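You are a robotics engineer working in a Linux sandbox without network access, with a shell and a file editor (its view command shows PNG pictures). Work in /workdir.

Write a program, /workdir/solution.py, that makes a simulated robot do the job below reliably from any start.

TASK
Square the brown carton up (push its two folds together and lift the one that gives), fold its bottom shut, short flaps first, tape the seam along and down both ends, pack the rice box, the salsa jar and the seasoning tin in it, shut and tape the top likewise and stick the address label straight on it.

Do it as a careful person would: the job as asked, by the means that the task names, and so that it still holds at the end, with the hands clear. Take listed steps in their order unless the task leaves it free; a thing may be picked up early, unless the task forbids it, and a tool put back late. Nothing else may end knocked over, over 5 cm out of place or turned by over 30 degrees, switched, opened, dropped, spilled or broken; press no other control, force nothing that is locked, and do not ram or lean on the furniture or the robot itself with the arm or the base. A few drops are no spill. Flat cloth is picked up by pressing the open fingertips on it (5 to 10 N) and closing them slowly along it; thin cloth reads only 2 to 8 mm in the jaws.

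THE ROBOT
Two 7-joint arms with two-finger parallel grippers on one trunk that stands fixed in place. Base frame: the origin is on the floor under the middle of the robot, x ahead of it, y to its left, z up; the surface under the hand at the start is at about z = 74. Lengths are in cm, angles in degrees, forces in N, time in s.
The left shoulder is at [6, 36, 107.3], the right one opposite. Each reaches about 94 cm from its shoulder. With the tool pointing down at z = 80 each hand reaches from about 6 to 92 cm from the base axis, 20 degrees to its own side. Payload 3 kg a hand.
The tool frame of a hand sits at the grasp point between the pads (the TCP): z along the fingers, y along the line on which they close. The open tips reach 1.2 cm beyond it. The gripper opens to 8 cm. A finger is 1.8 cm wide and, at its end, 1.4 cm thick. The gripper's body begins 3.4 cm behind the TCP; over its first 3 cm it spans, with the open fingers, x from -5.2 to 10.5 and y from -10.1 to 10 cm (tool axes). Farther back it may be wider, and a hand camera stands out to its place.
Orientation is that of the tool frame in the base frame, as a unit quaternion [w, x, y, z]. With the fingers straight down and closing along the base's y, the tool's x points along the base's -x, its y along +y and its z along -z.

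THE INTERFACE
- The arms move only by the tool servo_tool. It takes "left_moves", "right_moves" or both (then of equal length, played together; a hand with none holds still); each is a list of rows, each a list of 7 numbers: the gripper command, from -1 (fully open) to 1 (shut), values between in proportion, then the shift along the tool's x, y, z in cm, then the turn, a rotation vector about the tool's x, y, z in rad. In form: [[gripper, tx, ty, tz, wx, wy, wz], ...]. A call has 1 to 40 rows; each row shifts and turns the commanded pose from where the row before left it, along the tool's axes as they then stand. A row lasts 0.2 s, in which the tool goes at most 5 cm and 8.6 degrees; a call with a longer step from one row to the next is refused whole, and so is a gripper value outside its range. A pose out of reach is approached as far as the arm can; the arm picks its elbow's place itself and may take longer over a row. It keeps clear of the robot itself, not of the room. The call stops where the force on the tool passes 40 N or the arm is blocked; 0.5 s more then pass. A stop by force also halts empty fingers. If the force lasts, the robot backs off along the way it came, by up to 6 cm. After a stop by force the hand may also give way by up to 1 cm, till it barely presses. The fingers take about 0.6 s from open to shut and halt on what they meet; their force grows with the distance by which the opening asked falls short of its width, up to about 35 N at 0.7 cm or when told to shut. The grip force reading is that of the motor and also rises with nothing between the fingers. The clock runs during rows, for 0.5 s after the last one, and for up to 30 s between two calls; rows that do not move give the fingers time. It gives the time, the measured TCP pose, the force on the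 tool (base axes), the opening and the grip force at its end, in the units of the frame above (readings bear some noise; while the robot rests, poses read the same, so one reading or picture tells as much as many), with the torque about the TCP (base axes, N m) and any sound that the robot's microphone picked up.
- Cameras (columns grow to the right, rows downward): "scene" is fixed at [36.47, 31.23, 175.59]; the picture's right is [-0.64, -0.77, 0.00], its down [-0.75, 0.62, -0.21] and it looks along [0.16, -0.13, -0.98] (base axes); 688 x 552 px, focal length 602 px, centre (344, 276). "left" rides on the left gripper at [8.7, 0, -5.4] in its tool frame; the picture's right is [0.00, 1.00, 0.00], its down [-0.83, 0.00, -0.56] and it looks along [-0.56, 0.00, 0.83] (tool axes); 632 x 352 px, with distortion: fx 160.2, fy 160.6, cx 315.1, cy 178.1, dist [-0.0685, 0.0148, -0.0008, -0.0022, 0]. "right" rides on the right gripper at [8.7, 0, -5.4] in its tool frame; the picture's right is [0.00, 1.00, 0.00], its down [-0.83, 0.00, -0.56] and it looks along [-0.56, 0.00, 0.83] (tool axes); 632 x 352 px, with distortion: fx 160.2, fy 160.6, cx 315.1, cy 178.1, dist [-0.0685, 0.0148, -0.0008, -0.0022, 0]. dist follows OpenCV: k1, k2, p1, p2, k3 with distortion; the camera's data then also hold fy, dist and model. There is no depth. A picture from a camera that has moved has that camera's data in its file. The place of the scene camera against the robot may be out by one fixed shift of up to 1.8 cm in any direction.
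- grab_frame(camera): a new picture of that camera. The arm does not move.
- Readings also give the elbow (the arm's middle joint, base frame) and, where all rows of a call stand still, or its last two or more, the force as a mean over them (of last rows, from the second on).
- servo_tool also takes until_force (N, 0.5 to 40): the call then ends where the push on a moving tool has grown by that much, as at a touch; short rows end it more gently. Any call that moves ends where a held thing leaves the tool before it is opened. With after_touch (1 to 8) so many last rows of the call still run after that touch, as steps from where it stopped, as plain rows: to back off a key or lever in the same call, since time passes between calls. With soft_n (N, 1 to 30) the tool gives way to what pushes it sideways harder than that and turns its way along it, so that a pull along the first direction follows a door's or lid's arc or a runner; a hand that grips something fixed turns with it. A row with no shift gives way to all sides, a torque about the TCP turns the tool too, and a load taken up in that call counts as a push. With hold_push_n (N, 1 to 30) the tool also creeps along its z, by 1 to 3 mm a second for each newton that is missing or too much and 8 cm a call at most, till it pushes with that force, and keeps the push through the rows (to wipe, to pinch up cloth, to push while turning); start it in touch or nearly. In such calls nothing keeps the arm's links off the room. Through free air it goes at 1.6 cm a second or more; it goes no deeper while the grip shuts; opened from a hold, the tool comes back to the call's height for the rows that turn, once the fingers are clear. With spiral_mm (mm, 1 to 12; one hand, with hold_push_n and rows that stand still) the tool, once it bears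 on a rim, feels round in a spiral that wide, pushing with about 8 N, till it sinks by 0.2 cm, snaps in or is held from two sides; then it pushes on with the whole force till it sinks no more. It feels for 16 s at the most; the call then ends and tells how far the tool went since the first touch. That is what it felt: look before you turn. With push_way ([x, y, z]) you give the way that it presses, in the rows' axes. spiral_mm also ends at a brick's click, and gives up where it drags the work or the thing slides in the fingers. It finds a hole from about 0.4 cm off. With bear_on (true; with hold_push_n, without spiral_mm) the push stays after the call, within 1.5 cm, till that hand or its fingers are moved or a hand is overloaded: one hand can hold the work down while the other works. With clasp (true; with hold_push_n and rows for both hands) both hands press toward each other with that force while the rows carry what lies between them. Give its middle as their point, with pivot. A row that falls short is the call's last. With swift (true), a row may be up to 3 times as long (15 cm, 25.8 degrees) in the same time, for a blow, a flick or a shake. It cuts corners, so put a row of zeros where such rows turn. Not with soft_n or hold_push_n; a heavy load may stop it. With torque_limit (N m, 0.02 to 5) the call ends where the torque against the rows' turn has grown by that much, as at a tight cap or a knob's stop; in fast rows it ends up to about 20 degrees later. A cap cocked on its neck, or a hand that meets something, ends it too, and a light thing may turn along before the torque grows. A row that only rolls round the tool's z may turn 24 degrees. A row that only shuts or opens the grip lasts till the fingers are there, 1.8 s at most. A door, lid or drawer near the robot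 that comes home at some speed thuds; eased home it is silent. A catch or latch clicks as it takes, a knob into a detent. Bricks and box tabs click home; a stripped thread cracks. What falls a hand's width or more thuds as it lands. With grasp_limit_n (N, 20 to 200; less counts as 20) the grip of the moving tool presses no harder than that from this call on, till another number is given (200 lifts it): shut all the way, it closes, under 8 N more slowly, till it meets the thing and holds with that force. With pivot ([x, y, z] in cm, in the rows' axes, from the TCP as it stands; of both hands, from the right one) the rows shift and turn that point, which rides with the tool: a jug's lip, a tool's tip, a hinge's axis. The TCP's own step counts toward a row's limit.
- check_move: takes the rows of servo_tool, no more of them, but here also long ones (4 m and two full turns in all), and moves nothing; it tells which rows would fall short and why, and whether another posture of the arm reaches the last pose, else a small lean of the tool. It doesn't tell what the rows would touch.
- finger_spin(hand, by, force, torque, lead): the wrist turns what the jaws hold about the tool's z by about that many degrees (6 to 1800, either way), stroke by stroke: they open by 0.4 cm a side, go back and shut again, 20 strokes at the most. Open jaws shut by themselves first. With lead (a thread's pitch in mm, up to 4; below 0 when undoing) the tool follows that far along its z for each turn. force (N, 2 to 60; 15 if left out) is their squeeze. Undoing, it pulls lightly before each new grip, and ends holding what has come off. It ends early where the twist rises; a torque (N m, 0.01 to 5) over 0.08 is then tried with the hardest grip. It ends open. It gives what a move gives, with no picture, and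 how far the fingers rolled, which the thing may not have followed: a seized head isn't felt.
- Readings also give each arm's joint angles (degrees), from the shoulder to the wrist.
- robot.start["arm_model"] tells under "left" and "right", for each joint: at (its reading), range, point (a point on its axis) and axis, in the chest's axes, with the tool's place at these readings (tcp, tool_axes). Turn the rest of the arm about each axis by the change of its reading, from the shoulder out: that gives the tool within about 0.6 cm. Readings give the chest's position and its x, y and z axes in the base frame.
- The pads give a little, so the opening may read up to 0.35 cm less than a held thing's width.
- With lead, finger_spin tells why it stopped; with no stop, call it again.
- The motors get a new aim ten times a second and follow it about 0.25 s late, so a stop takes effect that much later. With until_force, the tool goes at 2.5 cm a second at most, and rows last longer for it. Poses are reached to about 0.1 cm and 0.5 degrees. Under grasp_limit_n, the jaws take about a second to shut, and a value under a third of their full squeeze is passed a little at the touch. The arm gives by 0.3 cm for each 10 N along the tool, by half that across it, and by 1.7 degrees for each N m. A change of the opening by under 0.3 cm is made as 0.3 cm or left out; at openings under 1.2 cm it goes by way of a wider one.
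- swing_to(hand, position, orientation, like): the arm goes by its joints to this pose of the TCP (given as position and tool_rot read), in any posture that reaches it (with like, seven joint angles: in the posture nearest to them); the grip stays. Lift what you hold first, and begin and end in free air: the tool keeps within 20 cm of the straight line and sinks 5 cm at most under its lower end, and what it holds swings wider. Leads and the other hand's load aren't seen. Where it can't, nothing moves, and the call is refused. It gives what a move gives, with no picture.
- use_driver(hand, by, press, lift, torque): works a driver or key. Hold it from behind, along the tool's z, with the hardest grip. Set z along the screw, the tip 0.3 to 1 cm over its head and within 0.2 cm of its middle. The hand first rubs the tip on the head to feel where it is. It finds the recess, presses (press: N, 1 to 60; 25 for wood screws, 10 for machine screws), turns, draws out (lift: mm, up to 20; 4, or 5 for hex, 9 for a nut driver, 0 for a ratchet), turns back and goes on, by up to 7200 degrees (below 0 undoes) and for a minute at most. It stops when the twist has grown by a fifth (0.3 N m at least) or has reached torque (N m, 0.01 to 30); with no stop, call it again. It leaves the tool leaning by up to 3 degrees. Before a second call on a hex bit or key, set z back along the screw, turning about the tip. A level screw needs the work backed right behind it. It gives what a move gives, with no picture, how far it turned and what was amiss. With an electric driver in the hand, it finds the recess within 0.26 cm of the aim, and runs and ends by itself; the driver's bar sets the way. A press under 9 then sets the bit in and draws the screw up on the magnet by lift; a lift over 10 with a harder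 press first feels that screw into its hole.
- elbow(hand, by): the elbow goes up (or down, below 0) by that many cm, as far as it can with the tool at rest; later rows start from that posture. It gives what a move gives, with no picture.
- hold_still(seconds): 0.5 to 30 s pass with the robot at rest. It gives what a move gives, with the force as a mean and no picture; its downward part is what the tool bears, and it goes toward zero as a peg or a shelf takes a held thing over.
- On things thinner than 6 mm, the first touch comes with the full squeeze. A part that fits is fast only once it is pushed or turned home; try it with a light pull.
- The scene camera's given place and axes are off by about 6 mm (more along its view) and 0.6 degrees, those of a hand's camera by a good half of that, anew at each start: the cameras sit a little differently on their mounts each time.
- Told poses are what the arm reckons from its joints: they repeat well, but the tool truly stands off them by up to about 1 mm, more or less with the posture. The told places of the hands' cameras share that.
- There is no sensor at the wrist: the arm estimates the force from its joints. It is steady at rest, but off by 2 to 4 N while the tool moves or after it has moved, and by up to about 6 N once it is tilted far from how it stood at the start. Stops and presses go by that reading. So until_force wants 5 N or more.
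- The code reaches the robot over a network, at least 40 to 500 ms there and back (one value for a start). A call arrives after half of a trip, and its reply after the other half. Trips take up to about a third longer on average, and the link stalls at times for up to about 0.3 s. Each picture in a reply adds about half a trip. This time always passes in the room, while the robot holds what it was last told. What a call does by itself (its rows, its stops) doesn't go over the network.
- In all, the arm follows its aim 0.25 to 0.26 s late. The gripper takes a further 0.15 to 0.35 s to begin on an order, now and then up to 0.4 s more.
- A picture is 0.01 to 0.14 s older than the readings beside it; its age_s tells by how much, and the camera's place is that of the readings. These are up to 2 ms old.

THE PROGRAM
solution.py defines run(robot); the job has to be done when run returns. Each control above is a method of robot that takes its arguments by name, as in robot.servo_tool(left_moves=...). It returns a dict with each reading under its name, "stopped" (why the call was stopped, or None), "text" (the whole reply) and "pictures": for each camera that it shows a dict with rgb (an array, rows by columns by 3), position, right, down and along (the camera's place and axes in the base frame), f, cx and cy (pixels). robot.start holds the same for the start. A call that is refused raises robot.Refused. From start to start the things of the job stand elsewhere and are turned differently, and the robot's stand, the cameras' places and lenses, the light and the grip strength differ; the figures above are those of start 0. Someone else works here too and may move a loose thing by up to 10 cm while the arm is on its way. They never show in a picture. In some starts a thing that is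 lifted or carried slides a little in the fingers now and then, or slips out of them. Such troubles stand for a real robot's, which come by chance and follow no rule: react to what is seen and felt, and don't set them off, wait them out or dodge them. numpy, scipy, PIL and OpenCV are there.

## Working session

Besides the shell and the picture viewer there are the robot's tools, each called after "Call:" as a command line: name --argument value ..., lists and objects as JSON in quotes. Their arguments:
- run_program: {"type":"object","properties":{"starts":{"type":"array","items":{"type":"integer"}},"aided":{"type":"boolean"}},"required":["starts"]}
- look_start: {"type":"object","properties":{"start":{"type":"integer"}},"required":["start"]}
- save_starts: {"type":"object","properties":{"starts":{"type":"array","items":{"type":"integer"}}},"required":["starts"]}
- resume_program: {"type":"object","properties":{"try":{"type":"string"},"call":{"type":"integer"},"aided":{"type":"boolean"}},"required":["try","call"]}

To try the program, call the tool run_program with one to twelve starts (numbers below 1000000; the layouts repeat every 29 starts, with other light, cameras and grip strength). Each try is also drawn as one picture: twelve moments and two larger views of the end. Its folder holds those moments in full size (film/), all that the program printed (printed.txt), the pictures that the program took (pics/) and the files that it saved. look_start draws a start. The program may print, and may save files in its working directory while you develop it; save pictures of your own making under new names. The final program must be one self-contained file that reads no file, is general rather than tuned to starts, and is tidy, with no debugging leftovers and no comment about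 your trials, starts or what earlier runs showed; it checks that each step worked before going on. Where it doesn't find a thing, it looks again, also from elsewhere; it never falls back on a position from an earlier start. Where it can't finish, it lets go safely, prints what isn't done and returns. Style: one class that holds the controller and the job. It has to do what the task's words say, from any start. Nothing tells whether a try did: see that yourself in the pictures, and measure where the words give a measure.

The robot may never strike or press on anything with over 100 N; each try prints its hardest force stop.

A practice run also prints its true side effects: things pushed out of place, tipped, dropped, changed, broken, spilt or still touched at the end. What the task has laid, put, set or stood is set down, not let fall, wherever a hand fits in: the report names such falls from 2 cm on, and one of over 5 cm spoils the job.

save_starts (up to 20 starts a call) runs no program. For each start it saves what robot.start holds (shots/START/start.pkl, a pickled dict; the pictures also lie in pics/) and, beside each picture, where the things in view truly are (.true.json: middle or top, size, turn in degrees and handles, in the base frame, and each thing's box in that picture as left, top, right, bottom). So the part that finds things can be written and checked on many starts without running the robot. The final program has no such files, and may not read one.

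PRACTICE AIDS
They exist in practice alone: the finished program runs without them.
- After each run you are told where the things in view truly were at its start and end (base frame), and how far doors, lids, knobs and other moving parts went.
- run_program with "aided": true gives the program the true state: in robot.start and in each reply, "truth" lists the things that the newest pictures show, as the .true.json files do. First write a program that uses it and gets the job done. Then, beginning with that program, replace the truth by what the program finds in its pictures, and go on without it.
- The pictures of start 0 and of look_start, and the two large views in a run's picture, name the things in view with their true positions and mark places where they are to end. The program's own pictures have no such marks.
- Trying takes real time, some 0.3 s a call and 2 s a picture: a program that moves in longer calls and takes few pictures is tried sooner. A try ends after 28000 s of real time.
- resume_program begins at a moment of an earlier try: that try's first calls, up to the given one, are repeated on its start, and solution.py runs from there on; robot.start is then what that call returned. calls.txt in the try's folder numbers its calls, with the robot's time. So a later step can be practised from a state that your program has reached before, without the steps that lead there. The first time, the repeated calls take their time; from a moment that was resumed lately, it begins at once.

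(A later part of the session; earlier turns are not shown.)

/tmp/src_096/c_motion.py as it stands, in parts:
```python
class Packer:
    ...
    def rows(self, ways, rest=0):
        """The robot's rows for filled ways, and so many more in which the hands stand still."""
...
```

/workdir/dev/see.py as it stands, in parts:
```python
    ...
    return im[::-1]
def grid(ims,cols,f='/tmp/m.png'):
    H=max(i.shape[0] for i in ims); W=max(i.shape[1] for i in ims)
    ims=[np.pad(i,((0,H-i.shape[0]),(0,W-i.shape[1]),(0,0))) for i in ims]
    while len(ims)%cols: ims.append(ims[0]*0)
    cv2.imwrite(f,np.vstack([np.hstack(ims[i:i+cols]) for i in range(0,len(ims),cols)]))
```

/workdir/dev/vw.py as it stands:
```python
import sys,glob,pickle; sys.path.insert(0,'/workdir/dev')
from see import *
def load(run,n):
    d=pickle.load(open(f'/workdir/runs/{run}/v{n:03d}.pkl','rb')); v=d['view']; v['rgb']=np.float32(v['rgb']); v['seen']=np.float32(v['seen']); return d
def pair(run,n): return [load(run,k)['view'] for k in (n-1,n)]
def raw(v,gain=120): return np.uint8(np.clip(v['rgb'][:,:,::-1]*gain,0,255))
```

View /workdir/runs/096_start2007/film.png

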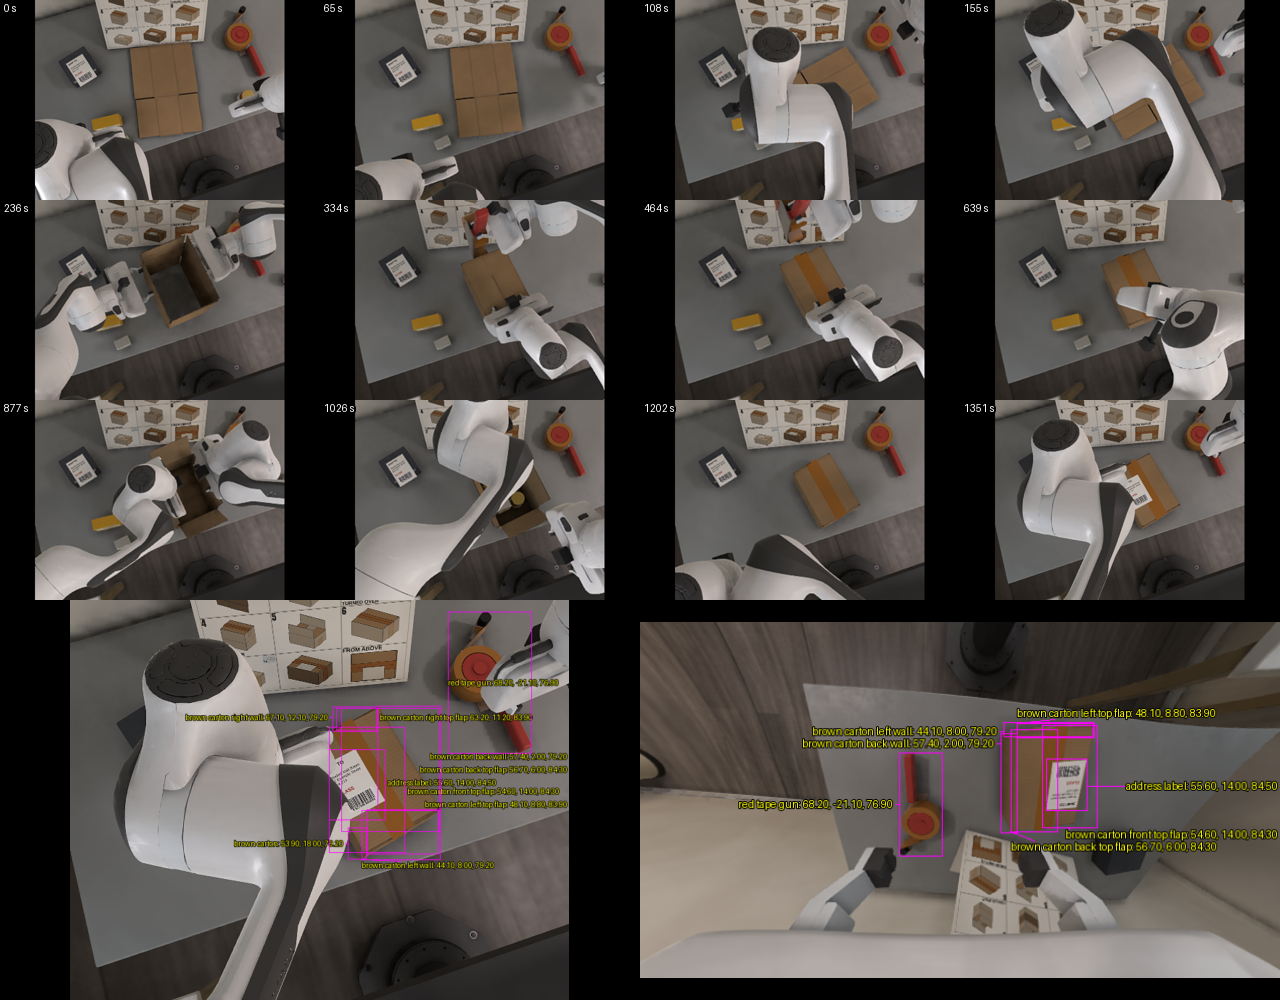

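```bash
cd /workdir; head -20 runs/096_start2007/calls.txt | cut -c1-200
```

```text
1 1.3 s servo_tool
2 3.3 s servo_tool
3 3.5 s check_move
4 3.6 s grab_frame
5 3.9 s grab_frame
6 6.3 s servo_tool
7 6.5 s check_move
8 6.7 s grab_frame
9 7.0 s grab_frame
10 9.2 s servo_tool
11 9.4 s check_move
12 9.6 s grab_frame
13 9.8 s grab_frame
14 41.8 s servo_tool
15 42.0 s check_move
16 43.3 s servo_tool
17 43.4 s check_move
18 45.9 s servo_tool
19 46.1 s grab_frame
20 47.5 s servo_tool
```

```bash
cd /workdir && cat src/d_job.py
```

```text
    # Seeing

    def snap(self, hand):
        picture = self.note(self.robot.grab_frame(camera=hand))["pictures"][hand]
        view = untinted(make_view(picture, self.pose(hand)[:3, :3] @ self.mounts[hand]), self.tints[hand])
        view = unhidden(view, np.concatenate([self.robot_balls(each) for each in HANDS]))
        return balanced(view, self.others(), self.table)

    def look(self, centre, height=HIGH):
        """The views of both hands, from left and right above a point."""
        centre = centre[:2] * min(1, 70 / np.linalg.norm(centre[:2]))
        above = frame((*centre, np.degrees(np.arctan2(centre[1], centre[0])) / 2), height)
        self.opening.update({hand: OPEN for hand in HANDS if not len(self.load[hand])})
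        poses = {hand: above @ shift(-2.5, 20 * SIDE[hand]) @ turn(Y, 10) @ pointing(-Z, -X) for hand in HANDS}
        self.enter({hand: [self.gate(hand, pose)] for hand, pose in poses.items()}, self.obstacles())
        return [self.snap(hand) for hand in HANDS]

    def track(self, views, name, least=SEEN):
        """Bring a thing's place up to date if the views show it well enough, and tell whether they do."""
        model, old = self.model(name), self.places[name]
        place, merit = fit(views, model, [old])
        if merit < WELL_SEEN:
            found = search(views, model, old, 22, self.others(name), self.table)
            if found[1] > max(merit + 0.1, FAIRLY_SEEN):
                place, merit = found
        if merit > least:
            period = 360 if model in ("gun", "label", "leaflet", "jar lying", "tin lying") else 180
            self.places[name] = np.array([*place[:2], old[2] + wrap(place[2] - old[2], period)])
        return merit > least

    def still_there(self, hands, name):
        """Look at a thing from where the hands are, and tell whether it is where it was."""
        before = self.places[name]
        seen = self.track([self.snap(hand) for hand in hands], name)
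        return seen and np.linalg.norm((self.places[name] - before) * (1, 1, 0.05 * (self.model(name) != "jar"))) < 1.5

    def seek(self, names, centre, views):
        """Find things, looking from further places until each is seen well, and give the last views."""
        merits = {}
        for offset in GLANCES:
            views = views[-2:] + self.look(centre[:2] + offset)
            for name in names:
                if merits.get(name, 0) < WELL_SEEN:
                    place, merit = search(views, self.model(name), centre + offset, 62, self.others(name), self.table)
                    if merit > merits.get(name, SEEN):
                        self.places[name], merits[name] = place, merit
            if len(merits) == len(names) and min(merits.values()) > FAIRLY_SEEN:
                break
        missing = [name for name in names if name not in merits and name != "leaflet"]
        if missing:
            raise RuntimeError("not found: " + ", ".join(missing))
        return views[-2:]

    def survey(self):
        """Find the carton, then the table's near edge, the other things and the other edges."""
        self.places, self.table = {}, AHEAD
        first = self.seek(["carton"], np.array([55, 5]), [])
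        self.table = beside(self.places["carton"])
        views = self.look(self.places["carton"])
        self.track(views, "carton")
        self.places["carton"][2] = wrap(self.places["carton"][2] + flat_turn(views, self.places["carton"]))
        first = [balanced(view, self.others(), self.table) for view in first]
        self.table = table_of(views, self.others())[:1]
        self.seek(THINGS, self.places["carton"][:2], first)
        self.table = table_of(views, self.others())

    def identify(self, views, name, centre, radius):
        """Look for a thing that may have fallen over, and tell whether the views show it."""
        found = {model: search(views, model, centre, radius, self.others(name), self.table)
                 for model in MODELS if model.startswith(name)}
        model = max(found, key=lambda each: found[each][1])
        self.places.pop(name, None)
        if found[model][1] > FAIRLY_SEEN:
            self.places[name], self.fallen[name] = found[model][0], model
        return name in self.places

    def find(self, name):
        """A thing's place; if it has got lost, look all over the table."""
        centres = self.places["carton"][:2] + GLANCES
        if name in self.places or any(self.identify(self.look(spot, HIGH + 4), name, spot, 62) for spot in centres):
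            return self.places[name]
        raise RuntimeError(f"the {name} is lost")

    def inspect(self, *states):
        """Look at the carton, and take the one of these states that it shows best."""
        height = max(HIGH, TABLE + 18 + max(bounds(state)[1][2] for state in states))
        for offset in GLANCES:
            views = self.look(self.places["carton"][:2] + offset, height)
            self.state = max(states, key=lambda state: fit(views, state, [self.places["carton"]])[1])
            if self.track(views, "carton"):
                for name in THINGS[1:]:
                    if name in self.places:
                        self.track([without(view, self.others(name)) for view in views], name, WELL_SEEN)
                return views
        raise RuntimeError("the carton is not as it should be")

    # Choosing where to work

    def support(self, points):
        """How far the outermost of some points lies inside the table's edge."""
        return -(np.asarray(points)[..., :2] @ self.table[:, :2].T + self.table[:, 2]).max()

    def spots(self):
        """Places for the carton on the table, each with a first cost."""
        start, corners = self.places["carton"], box(both_ways(LONG), both_ways(WIDE), (0,))
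        for place in box(range(40, 73, 2), range(-40, 31, 2), range(-48, 37, 6)):
            support = self.support(apply(frame(place), corners))
            if support > -3:
                yield place, (np.linalg.norm((place - start)[:2]) / 25 + abs(place[2] - start[2]) / 100
                              + (max(2 - support, 0) / 3) ** 2 + ((place[2] - 0.4 * (place[1] - 10)) / 14) ** 2)

    def too_near(self, place):
        """The goods that a hand could not pick up beside the carton at a place."""
        room = [block(frame(place), (-25, -20, -1), (25, 20, 1))]
        return {name for name in GOODS if name in self.places
                and clearance(np.array([*self.places[name][:2], TABLE, 0]), room) < 0}

    def in_the_way(self, pose, task):
        return {name for name in GOODS if name in self.places and name not in (*task.without, *self.rooted)
                and clearance(placed(pose, task.balls), blocks_of({self.model(name): self.places[name]})).min() < 0.6}

    def costs(self, penalty, place, tasks, carrying):
        """Rate a place step by step, for tasks in the carton's frame and for carrying it there."""
        shoulders = np.array([self.arms[hand]["points"][1] for hand in HANDS])
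        reach = np.concatenate([np.linalg.norm(apply(frame(place), task.wrists[hand]) - shoulder, axis=1)
                                for task in tasks for hand, shoulder in zip(HANDS, shoulders)])
        if any("gun" in task.without for task in tasks):        # the arm tapes well only along a seam that points left
            penalty += (max(10 - place[2], 0) / 8) ** 2 + UNFIT * (place[2] < -4)
        yield penalty + (max(reach.max() - 70, 0) / 3) ** 2 + (max(27 - reach.min(), 0) / 2) ** 2
        near = self.too_near(place)
        aside = near - self.rooted
        cost = 6 * len(near) - 3 * len(aside)
        for index, (pose, task) in enumerate(stages(place, tasks, carrying), 1):
            blocking = self.in_the_way(pose, task) - aside
            aside |= blocking
            balls, blocks = placed(pose, task.balls), self.obstacles("carton", *task.without, *aside)
            cost += 3 * len(blocking) + crowding(clearance(balls, blocks).min(), 1.5)
            from_shoulders = np.linalg.norm(balls[:, :2] - shoulders[:, None, :2], axis=-1) - balls[:, 3]
            cost += crowding(from_shoulders.min() - 11, 4)
            if index >= len(tasks) or cost >= UNFIT:
                yield cost
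                cost = 0
        for pose, task in reversed(list(stages(place, tasks, carrying))):
            cost = self.effort(ways_of(task.script, pose), self.obstacles("carton", *task.without, *aside))
            yield cost / 2 + (cost / 3) ** 2

    def settle(self, *groups):
        """Choose among options (penalty, place, tasks, carrying), clear the place, and carry the carton there."""
        rated = (((option, self.costs(*option)) for option in group) for group in groups)
        _, place, tasks, carrying = self.choose(*rated)
        chosen = list(stages(place, tasks, carrying))
        for name in sorted(self.too_near(place).union(*(self.in_the_way(*stage) for stage in chosen)) - self.rooted):
            self.set_aside(name, place, np.concatenate([placed(pose, task.balls) for pose, task in chosen]))
        if carrying:
            self.carry(carrying().script, place)
        return tasks

    def choose(self, *groups):
        """The best option of the first group that has one."""
        for options in groups:
            choice = cheapest(options)
            if choice is not None:
                return choice
        raise RuntimeError("there is no room for it within reach")

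    # The carton

    def approach(self, script, pose=shift(z=TABLE)):
        """Play the first move of a script, which brings the hands near the carton."""
        self.enter(ways_of(script, pose), self.obstacles("carton"))
        self.play(script[:1], pose)
        place = self.places["carton"]
        if self.state == "flat" and not self.still_there(HANDS, "carton"):
            raise RuntimeError("the carton has been moved")
        self.places["carton"] = place       # it was measured better from above

    def perform(self, scripts, opening=OPEN):
        """Play that one of some scripts which suits the carton's place best."""
        pose, blocks = frame(self.places["carton"]), self.obstacles("carton")
        script = min(scripts, key=lambda each: self.effort(ways_of(each, pose), blocks, True))
        self.opening = {hand: opening for hand in HANDS}
        self.approach(script, pose)
        self.play(script[1:], pose)

    def carry(self, script, end):
        """Play a script that clasps the carton, if both hands then feel it between them."""
        self.opening = {hand: OPEN for hand in HANDS}
        self.approach(script)
        self.play(script[1:2])
        free = self.force("left") - self.force("right")
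        self.play(script[2:3])
        across = (self.aim["left"] - self.aim["right"])[:3, 3]
        if (self.force("left") - self.force("right") - free) @ across < 4 * np.linalg.norm(across):
            self.play(script[1::-1])
            raise RuntimeError("the hands do not feel the carton")
        try:
            self.play(script[3:-2])
        except RuntimeError:
            ways = ways_of(script[:-2])
            done = np.argmin([np.linalg.norm(pose - self.aim["left"]) for pose in ways["left"]])
            self.move({hand: way[done::-1] for hand, way in ways.items()}, 1, 5, jolts=2)
            raise
        self.places["carton"] = np.array(end)
        self.play(script[-2:])

    def square(self):
        """Square the flat carton up, after sliding it to a better place if need be."""
        start, zero = self.places["carton"], np.zeros(3)
        tasks = {lean: [task_of(squaring(lean)), task_of(turning(SQUARED, SQUARED, 1))] for lean in (0, 12)}
        stays = [(lean / 12, start, tasks[lean], None) for lean in tasks]

        def clasp_cost(bearing, offset):
            return sum(self.costs(abs(offset) / 7, start, [task_of(sliding(zero, zero, bearing, offset, 0))], None))

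        def slides():
            clasps = sorted((clasp_cost(*clasp), *clasp) for clasp in itertools.product((0, 90, 180), (0, -7, 7)))
            for (end, cost), (extra, *clasp), delay in itertools.product(self.spots(), clasps[:4], (0, 0.5)):
                if extra < UNFIT and (delay == 0 or abs(end[2] - start[2]) > 30):
                    carrying = partial(carrying_task, sliding, "flat", start, end, *clasp, delay)
                    yield cost + extra / 4, end, tasks[12], carrying

        script = self.settle(stays, slides())[0].script
        self.inspect("flat")
        self.perform([script], 4)

    def make_way(self, task):
        """Shove the standing carton until its place suits a task."""
        height = UPRIGHT if self.state == "top folded" else UPTURNED
        for _ in range(3):
            start = self.places["carton"]
            shoves = [(3 + cost, end, [task], partial(carrying_task, shoving, self.state, start, end, height))
                      for end, cost in self.spots()]
            self.settle([(0, start, [task], None), *shoves])
            if self.places["carton"] is start:
                return
            self.inspect(self.state)

    def roll(self, quarter, choices):
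        """Roll the carton by a quarter turn, to a place that suits one of some lists of tasks."""
        on_the_spot = turning(np.zeros(3), np.zeros(3), quarter)
        if sum(self.costs(0, self.places["carton"], [task_of(on_the_spot[:4])], None)) >= UNFIT:
            self.make_way(task_of(on_the_spot))
        self.settle((cost, end, tasks, partial(carrying_task, turning, self.state, self.places["carton"], end, quarter))
                    for end, cost in self.spots() for tasks in choices)

    def upturn(self):
        tape = task_of(sum(taping(UPTURNED), []), ["gun"], GUN_BALLS)
        onward = task_of(turning(np.zeros(3), np.zeros(3), 2))
        self.roll(1, [[onward, task_of(script), tape] for script in either_way(folding_bottom())])

    def turn_over(self):
        tape = task_of(sum(taping(UPRIGHT), []), ["gun", *GOODS], GUN_BALLS)
        last = task_of(turning(np.zeros(3), np.zeros(3), 3))
        self.roll(2 if self.state == "bottom taped" else 3,
                  [[last, task_of(spread), task_of(fold, GOODS), tape]
                   for fold, spread in zip(either_way(folding_top()), either_way(spreading()))])

    # The gun and the goods

    def grasp_options(self, name, hands, onward=None, leans=(0,)):
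        """The options (hand, grasp, width, opening) of taking a thing, rated also for the way onward."""
        pose, blocks = frame(self.places[name]), self.obstacles(name)

        def grasp_costs(cost, hand, grasp, width, opening):
            way = stretch({hand: [shift(z=6) @ pose @ grasp, pose @ grasp]}, 1, 10)[hand]
            yield cost + np.linalg.norm(pose[:3, 3] - self.arms[hand]["points"][1]) / 15
            gaps = clearance(hand_balls(way, opening), blocks).min(), (opening - width) / 2
            yield sum(crowding(gap + 0.5, 1.7) for gap in gaps)
            yield self.effort({hand: way[[0, -1]]}, blocks)
            yield self.effort({hand: onward(grasp, width)}, self.obstacles(name, "carton")) if onward else 0
< truncated lines 272-303 >
... self.still_there([hand], name):
            return False
        pose = frame(self.places[name]) @ grasp
        self.go(hand, at_height(pose, top + 1), step=3, rest=1)
        return self.still_there([hand], name) and not self.go(hand, pose, step=0.5, until_force=8)

    def holding(self):
        return self.width(self.held.hand) > self.held.width - 0.6

    def release(self):
        """Note that the hand is empty, and give what it held."""
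        held, self.held = self.held, None
        self.load[held.hand] = ()
        return held

    def set_down(self, pose, room, untried=False):
        """Bring the held thing above a pose of the hand, lower it until it stands, and let go."""
        hand, name, _, _, width = self.held
        above = shift(z=12 if name == "gun" else 20) @ pose
        self.enter({hand: [above, pose]}, self.obstacles("carton"))
        self.go(hand, above)
        if not self.holding():
            raise RuntimeError(f"the {name} has slipped out")
        self.go(hand, shift(z=2.5) @ pose, step=2.5, rest=2)
        if self.go(hand, shift(z=-0.4 - untried) @ pose, step=0.3, until_force=7):
            self.go(hand, shift(z=0.15) @ self.aim[hand])
        elif untried:
            self.table = np.r_[self.table, around(self.others(), 0)]
            raise RuntimeError(f"there is no table under the {name}")
        self.grip(width + room, hand)
        self.release()
        self.go(hand, self.aim[hand] @ shift(z=-3), step=1)
        self.go(hand, shift(z=12) @ self.aim[hand])

    def put_back(self):
        name, place = self.held.name, self.home if self.held.name == "gun" else self.held.place
        self.set_down(frame(place) @ self.held.grasp, 2.4)
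        self.places[name] = place

    def take_gun(self):
        """Pick up the gun. It belongs where it lay first, or where someone else has since moved it."""
        before = self.find("gun")
        place = self.pick("gun", ["right"]).place
        if self.home is None or np.linalg.norm((place - before)[:2]) > 3:
            self.home = place

    def gun_is_home(self):
        off = self.find("gun") - self.home
        return np.hypot(*off[:2]) < 3 and abs(wrap(off[2])) < 18

    def return_gun(self):
        if not self.gun_is_home():
            self.take_gun()
            self.put_back()
            self.inspect(self.state)

    def set_aside(self, name, work, swept):
        """Move one of the goods to a free place on the table that is within reach and well away from the work."""
        here, blocks, leans = self.places[name], self.obstacles(name), (0, 35, -35)
        size, swept = np.linalg.norm(bounds(self.model(name))[1][:2]), swept[swept[:, 2] < TABLE + 15]
        shoulders = {hand: self.arms[hand]["points"][1, :2] for hand in HANDS}
        packers = [hand for hand in HANDS if np.linalg.norm(shoulders[hand] - work[:2]) < 78]
        self.rooted.add(name)       # unless a grasp and a place are found for it
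        hand = self.choose(*(self.grasp_options(name, hands, None, leans) for hands in (packers, HANDS)))[0]
        needed = [shoulders[each] for each in ([hand] if hand in packers else HANDS)]

        def spot_costs(place):
            reach = np.linalg.norm(place[:2] - needed, axis=1)
            yield (np.linalg.norm(place - here) / 30 + (max(42 - np.linalg.norm((place - work)[:2]), 0) / 6) ** 2
                   + (max(reach.max() - 64, 32 - reach.min(), 0) / 5) ** 2
                   + crowding(self.support(place) - size - 1, 4))
            room = np.array([(*place[:2], TABLE + 3, size + 2), (*place[:2], TABLE + 20, 11)])
            yield crowding(clearance(room, blocks).min(), 6)
            yield crowding((np.linalg.norm(swept[:, :2] - place[:2], axis=1) - swept[:, 3]).min() - size, 6)

        spots = [np.array([x, y, here[2]]) for x in range(24, 91, 2) for y in range(-80, 81, 2)]
        place = self.choose((spot, spot_costs(spot)) for spot in spots)
        self.rooted.remove(name)
        held = self.pick(name, [hand], lambda grasp, _: [frame(place, z) @ grasp for z in (TABLE + 20, TABLE)], leans)
        self.set_down(frame(place) @ held.grasp, 2.4, untried=True)
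        self.places[name] = place

    def tape(self, hinge):
        """Tape the seam at the height of the upper hinges, feeling for each face, and put the gun back."""
        parts = taping(hinge)
        self.make_way(task_of(sum(parts, []), ["gun"], GUN_BALLS))
        pose = frame(self.places["carton"])
        self.take_gun()
        self.opening["left"], straight = OPEN, self.width("right")
        self.enter(ways_of(sum(parts, []), pose), self.obstacles("carton"))
        if self.width("right") > straight + 0.08:
            raise RuntimeError("the gun has turned in the fingers")
        self.play(parts[0], pose)
        offset = np.zeros(3)
        for part, direction, give in zip(parts[1:], (-pose[:3, 0], -Z, pose[:3, 0]), (0.15, 0.08, 0.2)):
            self.bear(direction, give, first=part is parts[1])
            offset += direction * (((self.aim["right"] - pose @ part[0][1][0][1])[:3, 3] - offset) @ direction)
            if part is parts[-1]:       # turning in the fingers, the gun has lowered its roller
                offset[2] += 7 * (self.width("right") - straight)
            self.play(part, pose, offset)
        self.put_back()

    def bear(self, direction, give, first):
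        """Press the roller on a face, until the turning gun has spread the fingers so far at most.

        At first, press only until tape unrolls.
        """
        heard, width = len(self.sounds), self.width("right")
        self.feel("right", direction, 6.5, lambda: self.width("right") > width + give or (
            first and any("rip" in sound for sound in self.sounds[heard:])))

    def taped(self, before, state):
        """Tell by sight whether tape runs along the seam and down both ends."""
        views, pose, top = self.inspect(state, before), frame(self.places["carton"]), bounds(state)[1][2]
        self.state = before
        if not shows_tape(views, pose, [(x, top) for x in np.linspace(-10.5, 10.5, 15)]):
            return False
        for end in (-1, 1):
            above = pose @ shift(end * LONG, 0, top + 9)
            hand, _ = self.enter_best([[above @ turn(Z, yaw) @ shift(4 * end) @ pointing(-Z, end * X)]
                                       for yaw in (0, -45, 45)], OPEN)
            if not shows_tape([self.snap(hand)], pose, [(end * (LONG + SKIN), top - down) for down in (2, 2.6, 3.2)]):
                return False
        self.state = state
        return True

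    def pack(self, name):
        """Set one of the goods into its slot, after moving it to where a hand can take it if need be."""
        def onward(grasp, width):
            end = frame(self.places["carton"]) @ stowing(name, grasp, width)
            return [shift(z=20) @ end, end]

        self.find(name)
        if cheapest(self.grasp_options(name, HANDS, onward)) is None:
            work = self.places["carton"]
            self.set_aside(name, work, placed(frame(work), lattice(*bounds(self.state))))
        held = self.pick(name, HANDS, onward)
        self.set_down(onward(held.grasp, held.width)[1], 1.2)

    def packed(self, name):
        """Whether the carton is seen to be fuller than before."""
        area = filling(self.inspect("spread"), frame(self.places["carton"]))
        if area < self.filled + 11:
            return False
        self.filled = area
        self.places.pop(name, None)
        return True

    # The label

    def peel_label(self):
        """Pinch the label by its overhang, and peel it off its feeder."""
        feeder, carton = frame(self.places["label"]), frame(self.places["carton"])

        def label_costs(hand, tilt, side):
            way, blocks = feeder @ peeling(tilt, side), self.obstacles("label")
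            yield abs(tilt - 45) / 10 + crowding(clearance(hand_balls(way), blocks).min(), 1.5)
            yield self.effort({hand: way}, blocks)
            yield self.effort({hand: carton @ laying(side)}, self.obstacles("carton"))

        hand, tilt, side = self.choose((option, label_costs(*option))
                                       for option in itertools.product(HANDS, (37, 45, 53), (1, -1)))
        way = feeder @ peeling(tilt, side)
        self.enter_alone(hand, way, 4.6, self.obstacles("label"))
        self.go(hand, way[0], rest=1)
        if not self.still_there([hand], "label"):
            raise RuntimeError("the label is not where it was")
        self.peeler = hand, side
        self.go(hand, way[1], step=1, rest=1)
        self.grip(1.4, hand)
        self.go(hand, way[2], step=0.4, jolts=1)
        self.load[hand] = [(0, 0, z, 3) for z in (4, 8)]
        self.grip(0, hand)
        self.go(hand, *way[3:], step=0.7, jolts=1)

    def stick_label(self):
        """Peel the label off, unless it hangs on a finger already, and lay it on the carton from its far end on."""
        if self.peeler is None or self.track(self.look(self.places["label"]), "label", FAIRLY_SEEN):
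            self.peel_label()
        hand, side = self.peeler
        way = frame(self.places["carton"]) @ laying(side)
        self.enter_alone(hand, way, 0, self.obstacles("carton"))
        for _ in range(3):      # it may cling to the finger rather than to the carton
            self.grip(0, hand)
            self.go(hand, way[0], rest=3)
            self.go(hand, *way[1:-3], step=0.4, rest=5)
            self.opening[hand], self.load[hand] = 1.4, ()
            self.go(hand, way[-3], rest=4)
            self.go(hand, *way[-2:], step=0.4)
            self.go(hand, shift(z=12) @ way[-1], rest=1)
            if self.labelled([self.snap(hand)]):
                return

    def labelled(self, views=None):
        """Whether the label is seen lying straight on the carton."""
        views = views or self.inspect("top taped")
        place = self.places["carton"]
        self.label, merit = fit(views, "stuck label", [(*(frame(place) @ LABEL_PLACE)[:2, 3], place[2])])
        return merit > WELL_SEEN and abs(wrap(self.label[2] - place[2], 180)) < 10

    def press_label(self):
        """Dab the label down all over; wiping would drag the carton along."""
        pose = frame(self.label, TABLE + UPRIGHT + SKIN + TIP)
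        hand, way = self.enter_best([[pose @ shift(x, 0, 1) @ pointing(-Z, side * X) for x in np.linspace(4.6, -4.6, 5)]
                                     for side in (1, -1)], 0)
        for opening, spots in ((0, way), (4, way[::-1])):
            self.grip(opening, hand)
            for spot in spots:
                self.go(hand, spot, shift(z=-0.6) @ spot, step=1, rest=1)
                self.feel(hand, -Z, 7)
                self.go(hand, spot, step=1)

    # The job

    def get_clear(self, hand):
        """Back off and rise. An arm that is folded up has to reach out before it can rise or swing."""
        self.aim[hand] = self.pose(hand)
        self.shunned[hand].append(self.joints(hand))
        out = (self.aim[hand][:3, 3] - self.arms[hand]["points"][1]) * (1, 1, 0)
        for length in (0, 7):
            with contextlib.suppress(*self.troubles):
                outward = shift(*length * out / np.linalg.norm(out))
                self.go(hand, outward @ self.aim[hand] @ shift(z=-2), step=1, jolts=2)
                self.rise(hand)
                if self.aim[hand][0, 3] < 33:
                    above = at_height(self.aim[hand], HIGH + 8)
                    self.go(hand, above, shift(42 - above[0, 3]) @ above)
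                return

    def let_go(self):
        """After a mishap, get both hands clear, and put back what they hold or find what they have lost."""
        for _ in range(4):
            for hand in HANDS:
                self.get_clear(hand)
            with contextlib.suppress(*self.troubles):
                if self.held and self.holding():
                    self.put_back()
                elif self.held:
                    self.find(self.release().name)
                return

    def attempt(self, step, worked):
        """Do a step until it is seen to have worked; give the last trouble if it never does."""
        self.shunned, self.rooted = {hand: [] for hand in HANDS}, set()
        for _ in range(6):
            trouble = "it does not look done"
            for action in (step, worked, worked, worked):
                try:
                    done = action()
                except Exception as error:
                    done, trouble = None, str(error)
                    self.let_go()
                if self.held or (action is worked and done is not None):
                    break
            if done or done is None:
                break
        return None if done else trouble

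    def became(self, before, after):
        self.inspect(after, before)
        return self.state == after

    def steps(self):
        """The steps of the job: what each is, how it is done, and how it is checked."""
        def perform(script):
            return partial(self.perform, either_way(script))

        def became(*states):
            return partial(self.became, *states)

        return_gun = "put the tape gun back", self.return_gun, self.gun_is_home
        return [("find the things", self.survey, lambda: len(self.table) > 1 and "gun" in self.places),
                ("square the carton up", self.square, became("flat", "tall")),
                ("stand it on its top", self.upturn, became("tall", "tube")),
                ("fold its bottom", perform(folding_bottom()), became("tube", "bottom folded")),
                ("tape its bottom", partial(self.tape, UPTURNED), partial(self.taped, "bottom folded", "bottom taped")),
                return_gun,
                ("turn it on its side", self.turn_over, became("bottom taped", "on its side")),
                ("turn it upright", self.turn_over, became("on its side", "open")),
                ("spread its top flaps", perform(spreading()), became("open", "spread")),
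                *((f"pack the {name}", partial(self.pack, name), partial(self.packed, name)) for name in GOODS),
                ("fold its top", perform(folding_top()), became("spread", "top folded")),
                ("tape its top", partial(self.tape, UPRIGHT), partial(self.taped, "top folded", "top taped")),
                return_gun,
                ("lay the label on it", self.stick_label, self.labelled),
                ("press the label down", self.press_label, self.labelled)]

    def work(self):
        """Do the steps in their order, and say what is left if one fails."""
        steps = self.steps()
        for index, (_, step, worked) in enumerate(steps):
            trouble = self.attempt(step, worked)
            if trouble:
                print(f"Not done ({trouble}):", "; ".join(what for what, _, _ in steps[index:]))
                return


def run(robot):
    Packer(robot).work()
```

```bash
cd /workdir && ls runs/096_start2001/pics | tr '\n' ' '; echo; cat runs/096_start2001/pics/$(ls runs/096_start2001/pics | grep json | tail -1) | head -c 600; echo; grep -c grab_frame runs/096_start2001/calls.txt; cat dev/vs.py
```

```text
000_left.json 000_left.png 000_right.json 000_right.png 000_scene.json 000_scene.png 004_left.json 004_left.png 005_right.json 005_right.png 009_left.json 009_left.png 010_right.json 010_right.png 013_left.json 013_left.png 014_right.json 014_right.png 018_left.json 018_left.png 019_right.json 019_right.png 025_left.json 025_left.png 026_right.json 026_right.png 045_left.json 045_left.png 046_right.json 046_right.png 064_left.json 064_left.png 065_right.json 065_right.png 085_left.json 085_left.png 086_right.json 086_right.png 094_right.json 094_right.png 096_right.json 096_right.png 171_left.json 171_left.png 172_right.json 172_right.png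 178_left.json 178_left.png 188_left.json 188_left.png 211_left.json 211_left.png 212_right.json 212_right.png 228_left.json 228_left.png 229_right.json 229_right.png 244_left.json 244_left.png 245_right.json 245_right.png 253_left.json 253_left.png 255_left.json 255_left.png 276_left.json 276_left.png 277_right.json 277_right.png 283_right.json 283_right.png 286_right.json 286_right.png 288_right.json 288_right.png 295_right.json 295_right.png 297_right.json 297_right.png 319_left.json 319_left.png 320_right.json 320_right.png 328_left.json 328_left.png 330_left.json 330_left.png 350_left.json 350_left.png 351_right.json 351_right.png 369_left.json 369_left.png 370_right.json 370_right.png 376_right.json 376_right.png 378_right.json 378_right.png 450_left.json 450_left.png 451_right.json 451_right.png 457_left.json 457_left.png 466_left.json 466_left.png 477_left.json 477_left.png 496_left.json 496_left.png 503_left.json 503_left.png 511_left.json 511_left.png 515_left.json 515_left.png 516_right.json 516_right.png 568_left.json 568_left.png 569_right.json 569_right.png 
{"position": [42.47, -5.52, 118.76], "right": [-0.155, 0.9879, -0.0044], "down": [0.9032, 0.1434, 0.4046], "along": [0.4003, 0.0587, -0.9145], "f": 160.2, "cx": 315.1, "cy": 178.1, "fy": 160.6, "dist": [-0.0685, 0.0148, -0.0008, -0.0022, 0], "model": "radial", "age_s": 0.05}
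59
from vw import *
# vs.py run:call[:name] ... -> /tmp/o.png, with the believed outline of the named thing
ims=[]
for a in sys.argv[1:]:
    run,n,*name=a.split(':'); d=load(run,int(n)); v=d['view']; im=np.ascontiguousarray(raw(v,130))
    for nm in name:
        model=d['state'] if nm=='carton' else nm
        if nm in d['places']:
            for _,pts in MODELS[model]: cv2.polylines(im,[cv2.convexHull(np.int32(project(v,apply(frame(d['places'][nm]),pts))*16))],True,(255,0,255),1,shift=4)
    cv2.putText(im,a,(3,13),0,0.45,(0,255,255),1); ims.append(im[:,40:590])
grid(ims,2)
```

```bash
cd /workdir && cat > dev/fin.py <<'E'
# fin.py run starts... -> /tmp/m.png : per start one row: bottom ends, packed view, top ends, last view
import sys,glob,json,cv2,numpy as np
run=sys.argv[1]; rows=[]
for s in sys.argv[2:]:
    d=f'/workdir/runs/{run}_start{s}/pics'
    P=[]
    for f in sorted(glob.glob(d+'/*.json'),key=lambda f:(int(f.split('/')[-1].split('_')[0]),f)):
        n,cam=f.split('/')[-1][:-5].split('_')
        if cam=='scene' or n=='000': continue
        j=json.load(open(f)); P.append((int(n),cam,j,f[:-5]+'.png'))
    ns={p[0] for p in P}
    single=[p for p in P if p[0]-1 not in ns and p[0]+1 not in ns and abs(p[2]['along'][2]+0.83)<0.03]
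    bot=[p for p in single if abs(p[2]['position'][2]-107)<1.2][-2:]
    top=[p for p in single if abs(p[2]['position'][2]-98.9)<1.2 and p[0]>bot[-1][0]+150][-2:]
    # packed view: the pair two looks before the last gun pick / top taping
    pairs=[p for p in P if p[1]=='left' and p[0]+1 in ns and p[0]<top[0][0]]
    def dark(p):
        return 0
    print(s,'bottom',[p[0] for p in bot],'top',[p[0] for p in top],'pairs',[p[0] for p in pairs][-6:])
    ims=[]
    def crop(p,x0=216,x1=416,y0=20,y1=220):
        im=cv2.imread(p[3]); im=im[y0:y1,x0:x1].astype(float); im=np.clip(im*130/np.percentile(im,70),0,255).astype(np.uint8).copy()
        im=cv2.resize(im,(200,200),interpolation=cv2.INTER_CUBIC)
        cv2.putText(im,f'{s}:{p[0]}',(2,12),0,0.4,(0,255,255),1); return im
    ims=[crop(p) for p in bot+top]
    packed=pairs[-3]
    ims.append(crop(packed,150,310,70,230))
    ims.append(crop(P[-2],150,310,50,210))
    rows.append(np.hstack(ims))
cv2.imwrite('/tmp/m.png',np.vstack(rows))
E
python dev/fin.py 096 2001 2002 2003 2004 2005 2006
```

```text
2001 bottom [178, 188] top [457, 466] pairs [244, 276, 319, 350, 369, 450]
2002 bottom [218, 225] top [485, 494] pairs [284, 317, 345, 376, 394, 477]
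2003 bottom [224, 231] top [474, 482] pairs [287, 317, 347, 379, 397, 467]
2004 bottom [342, 349] top [613, 620] pairs [443, 473, 510, 526, 540, 606]
2005 bottom [207, 215] top [463, 471] pairs [272, 302, 334, 362, 380, 456]
2006 bottom [203, 211] top [479, 487] pairs [269, 301, 344, 373, 391, 472]
```

View /tmp/m.png

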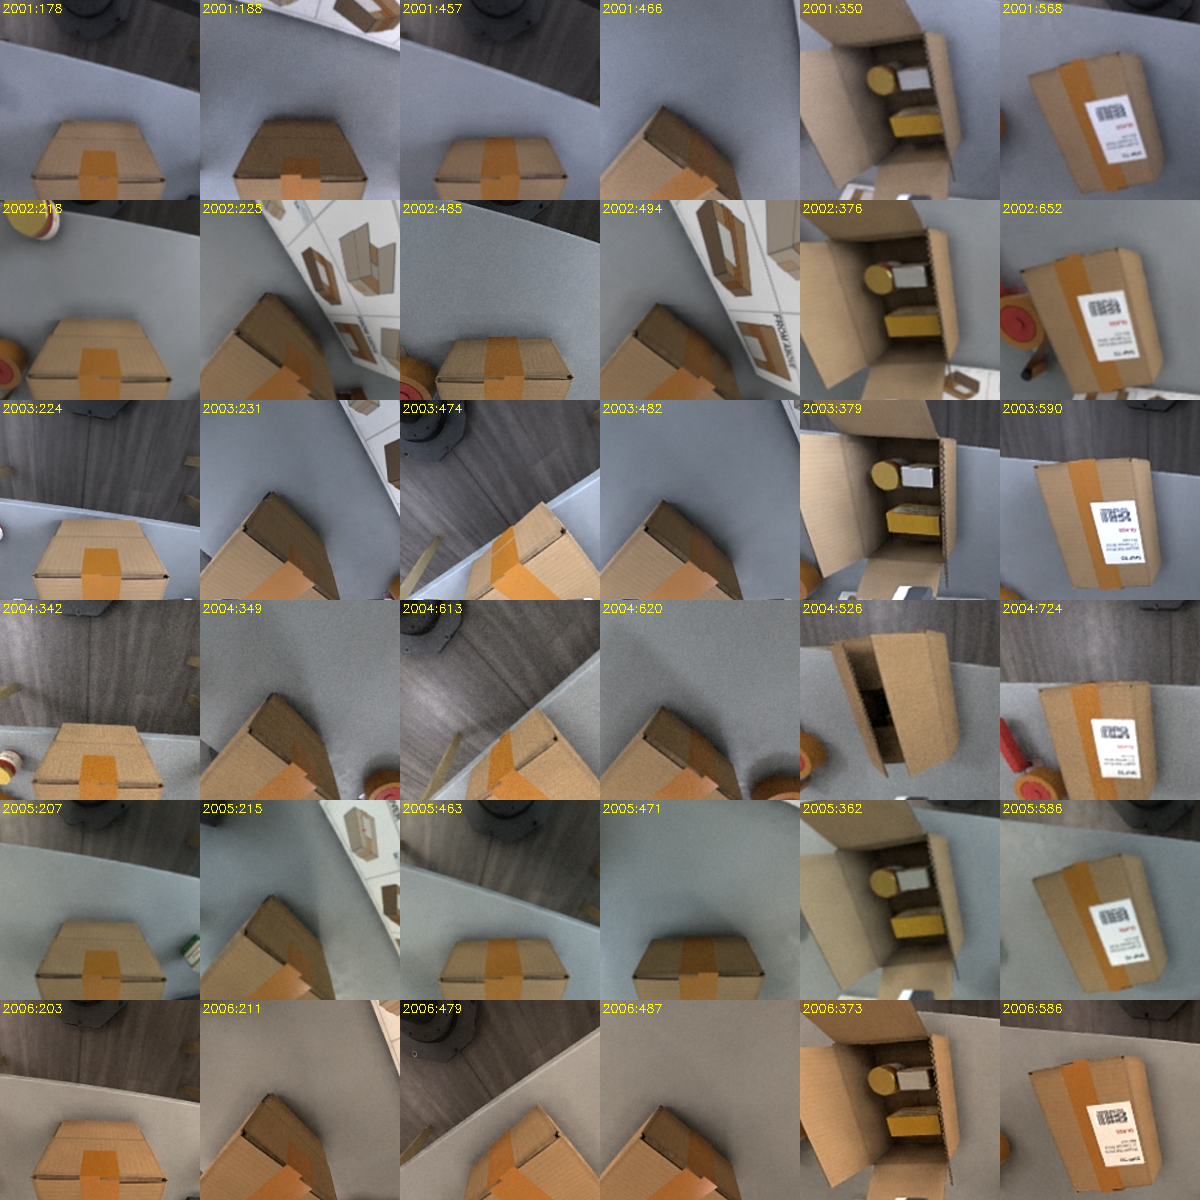

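```bash
cd /workdir && python dev/fin.py 096 2007 2008 2009 2010 2011 2012
```

```text
2007 bottom [442, 449] top [693, 702] pairs [504, 536, 566, 595, 613, 686]
2008 bottom [177, 185] top [490, 498] pairs [338, 372, 388, 410, 414, 483]
2009 bottom [221, 230] top [496, 503] pairs [287, 326, 357, 387, 406, 484]
2010 bottom [202, 210] top [458, 466] pairs [263, 295, 324, 353, 373, 450]
2011 bottom [210, 220] top [548, 555] pairs [375, 398, 402, 443, 463, 537]
2012 bottom [173, 181] top [464, 471] pairs [303, 332, 350, 378, 382, 457]
```

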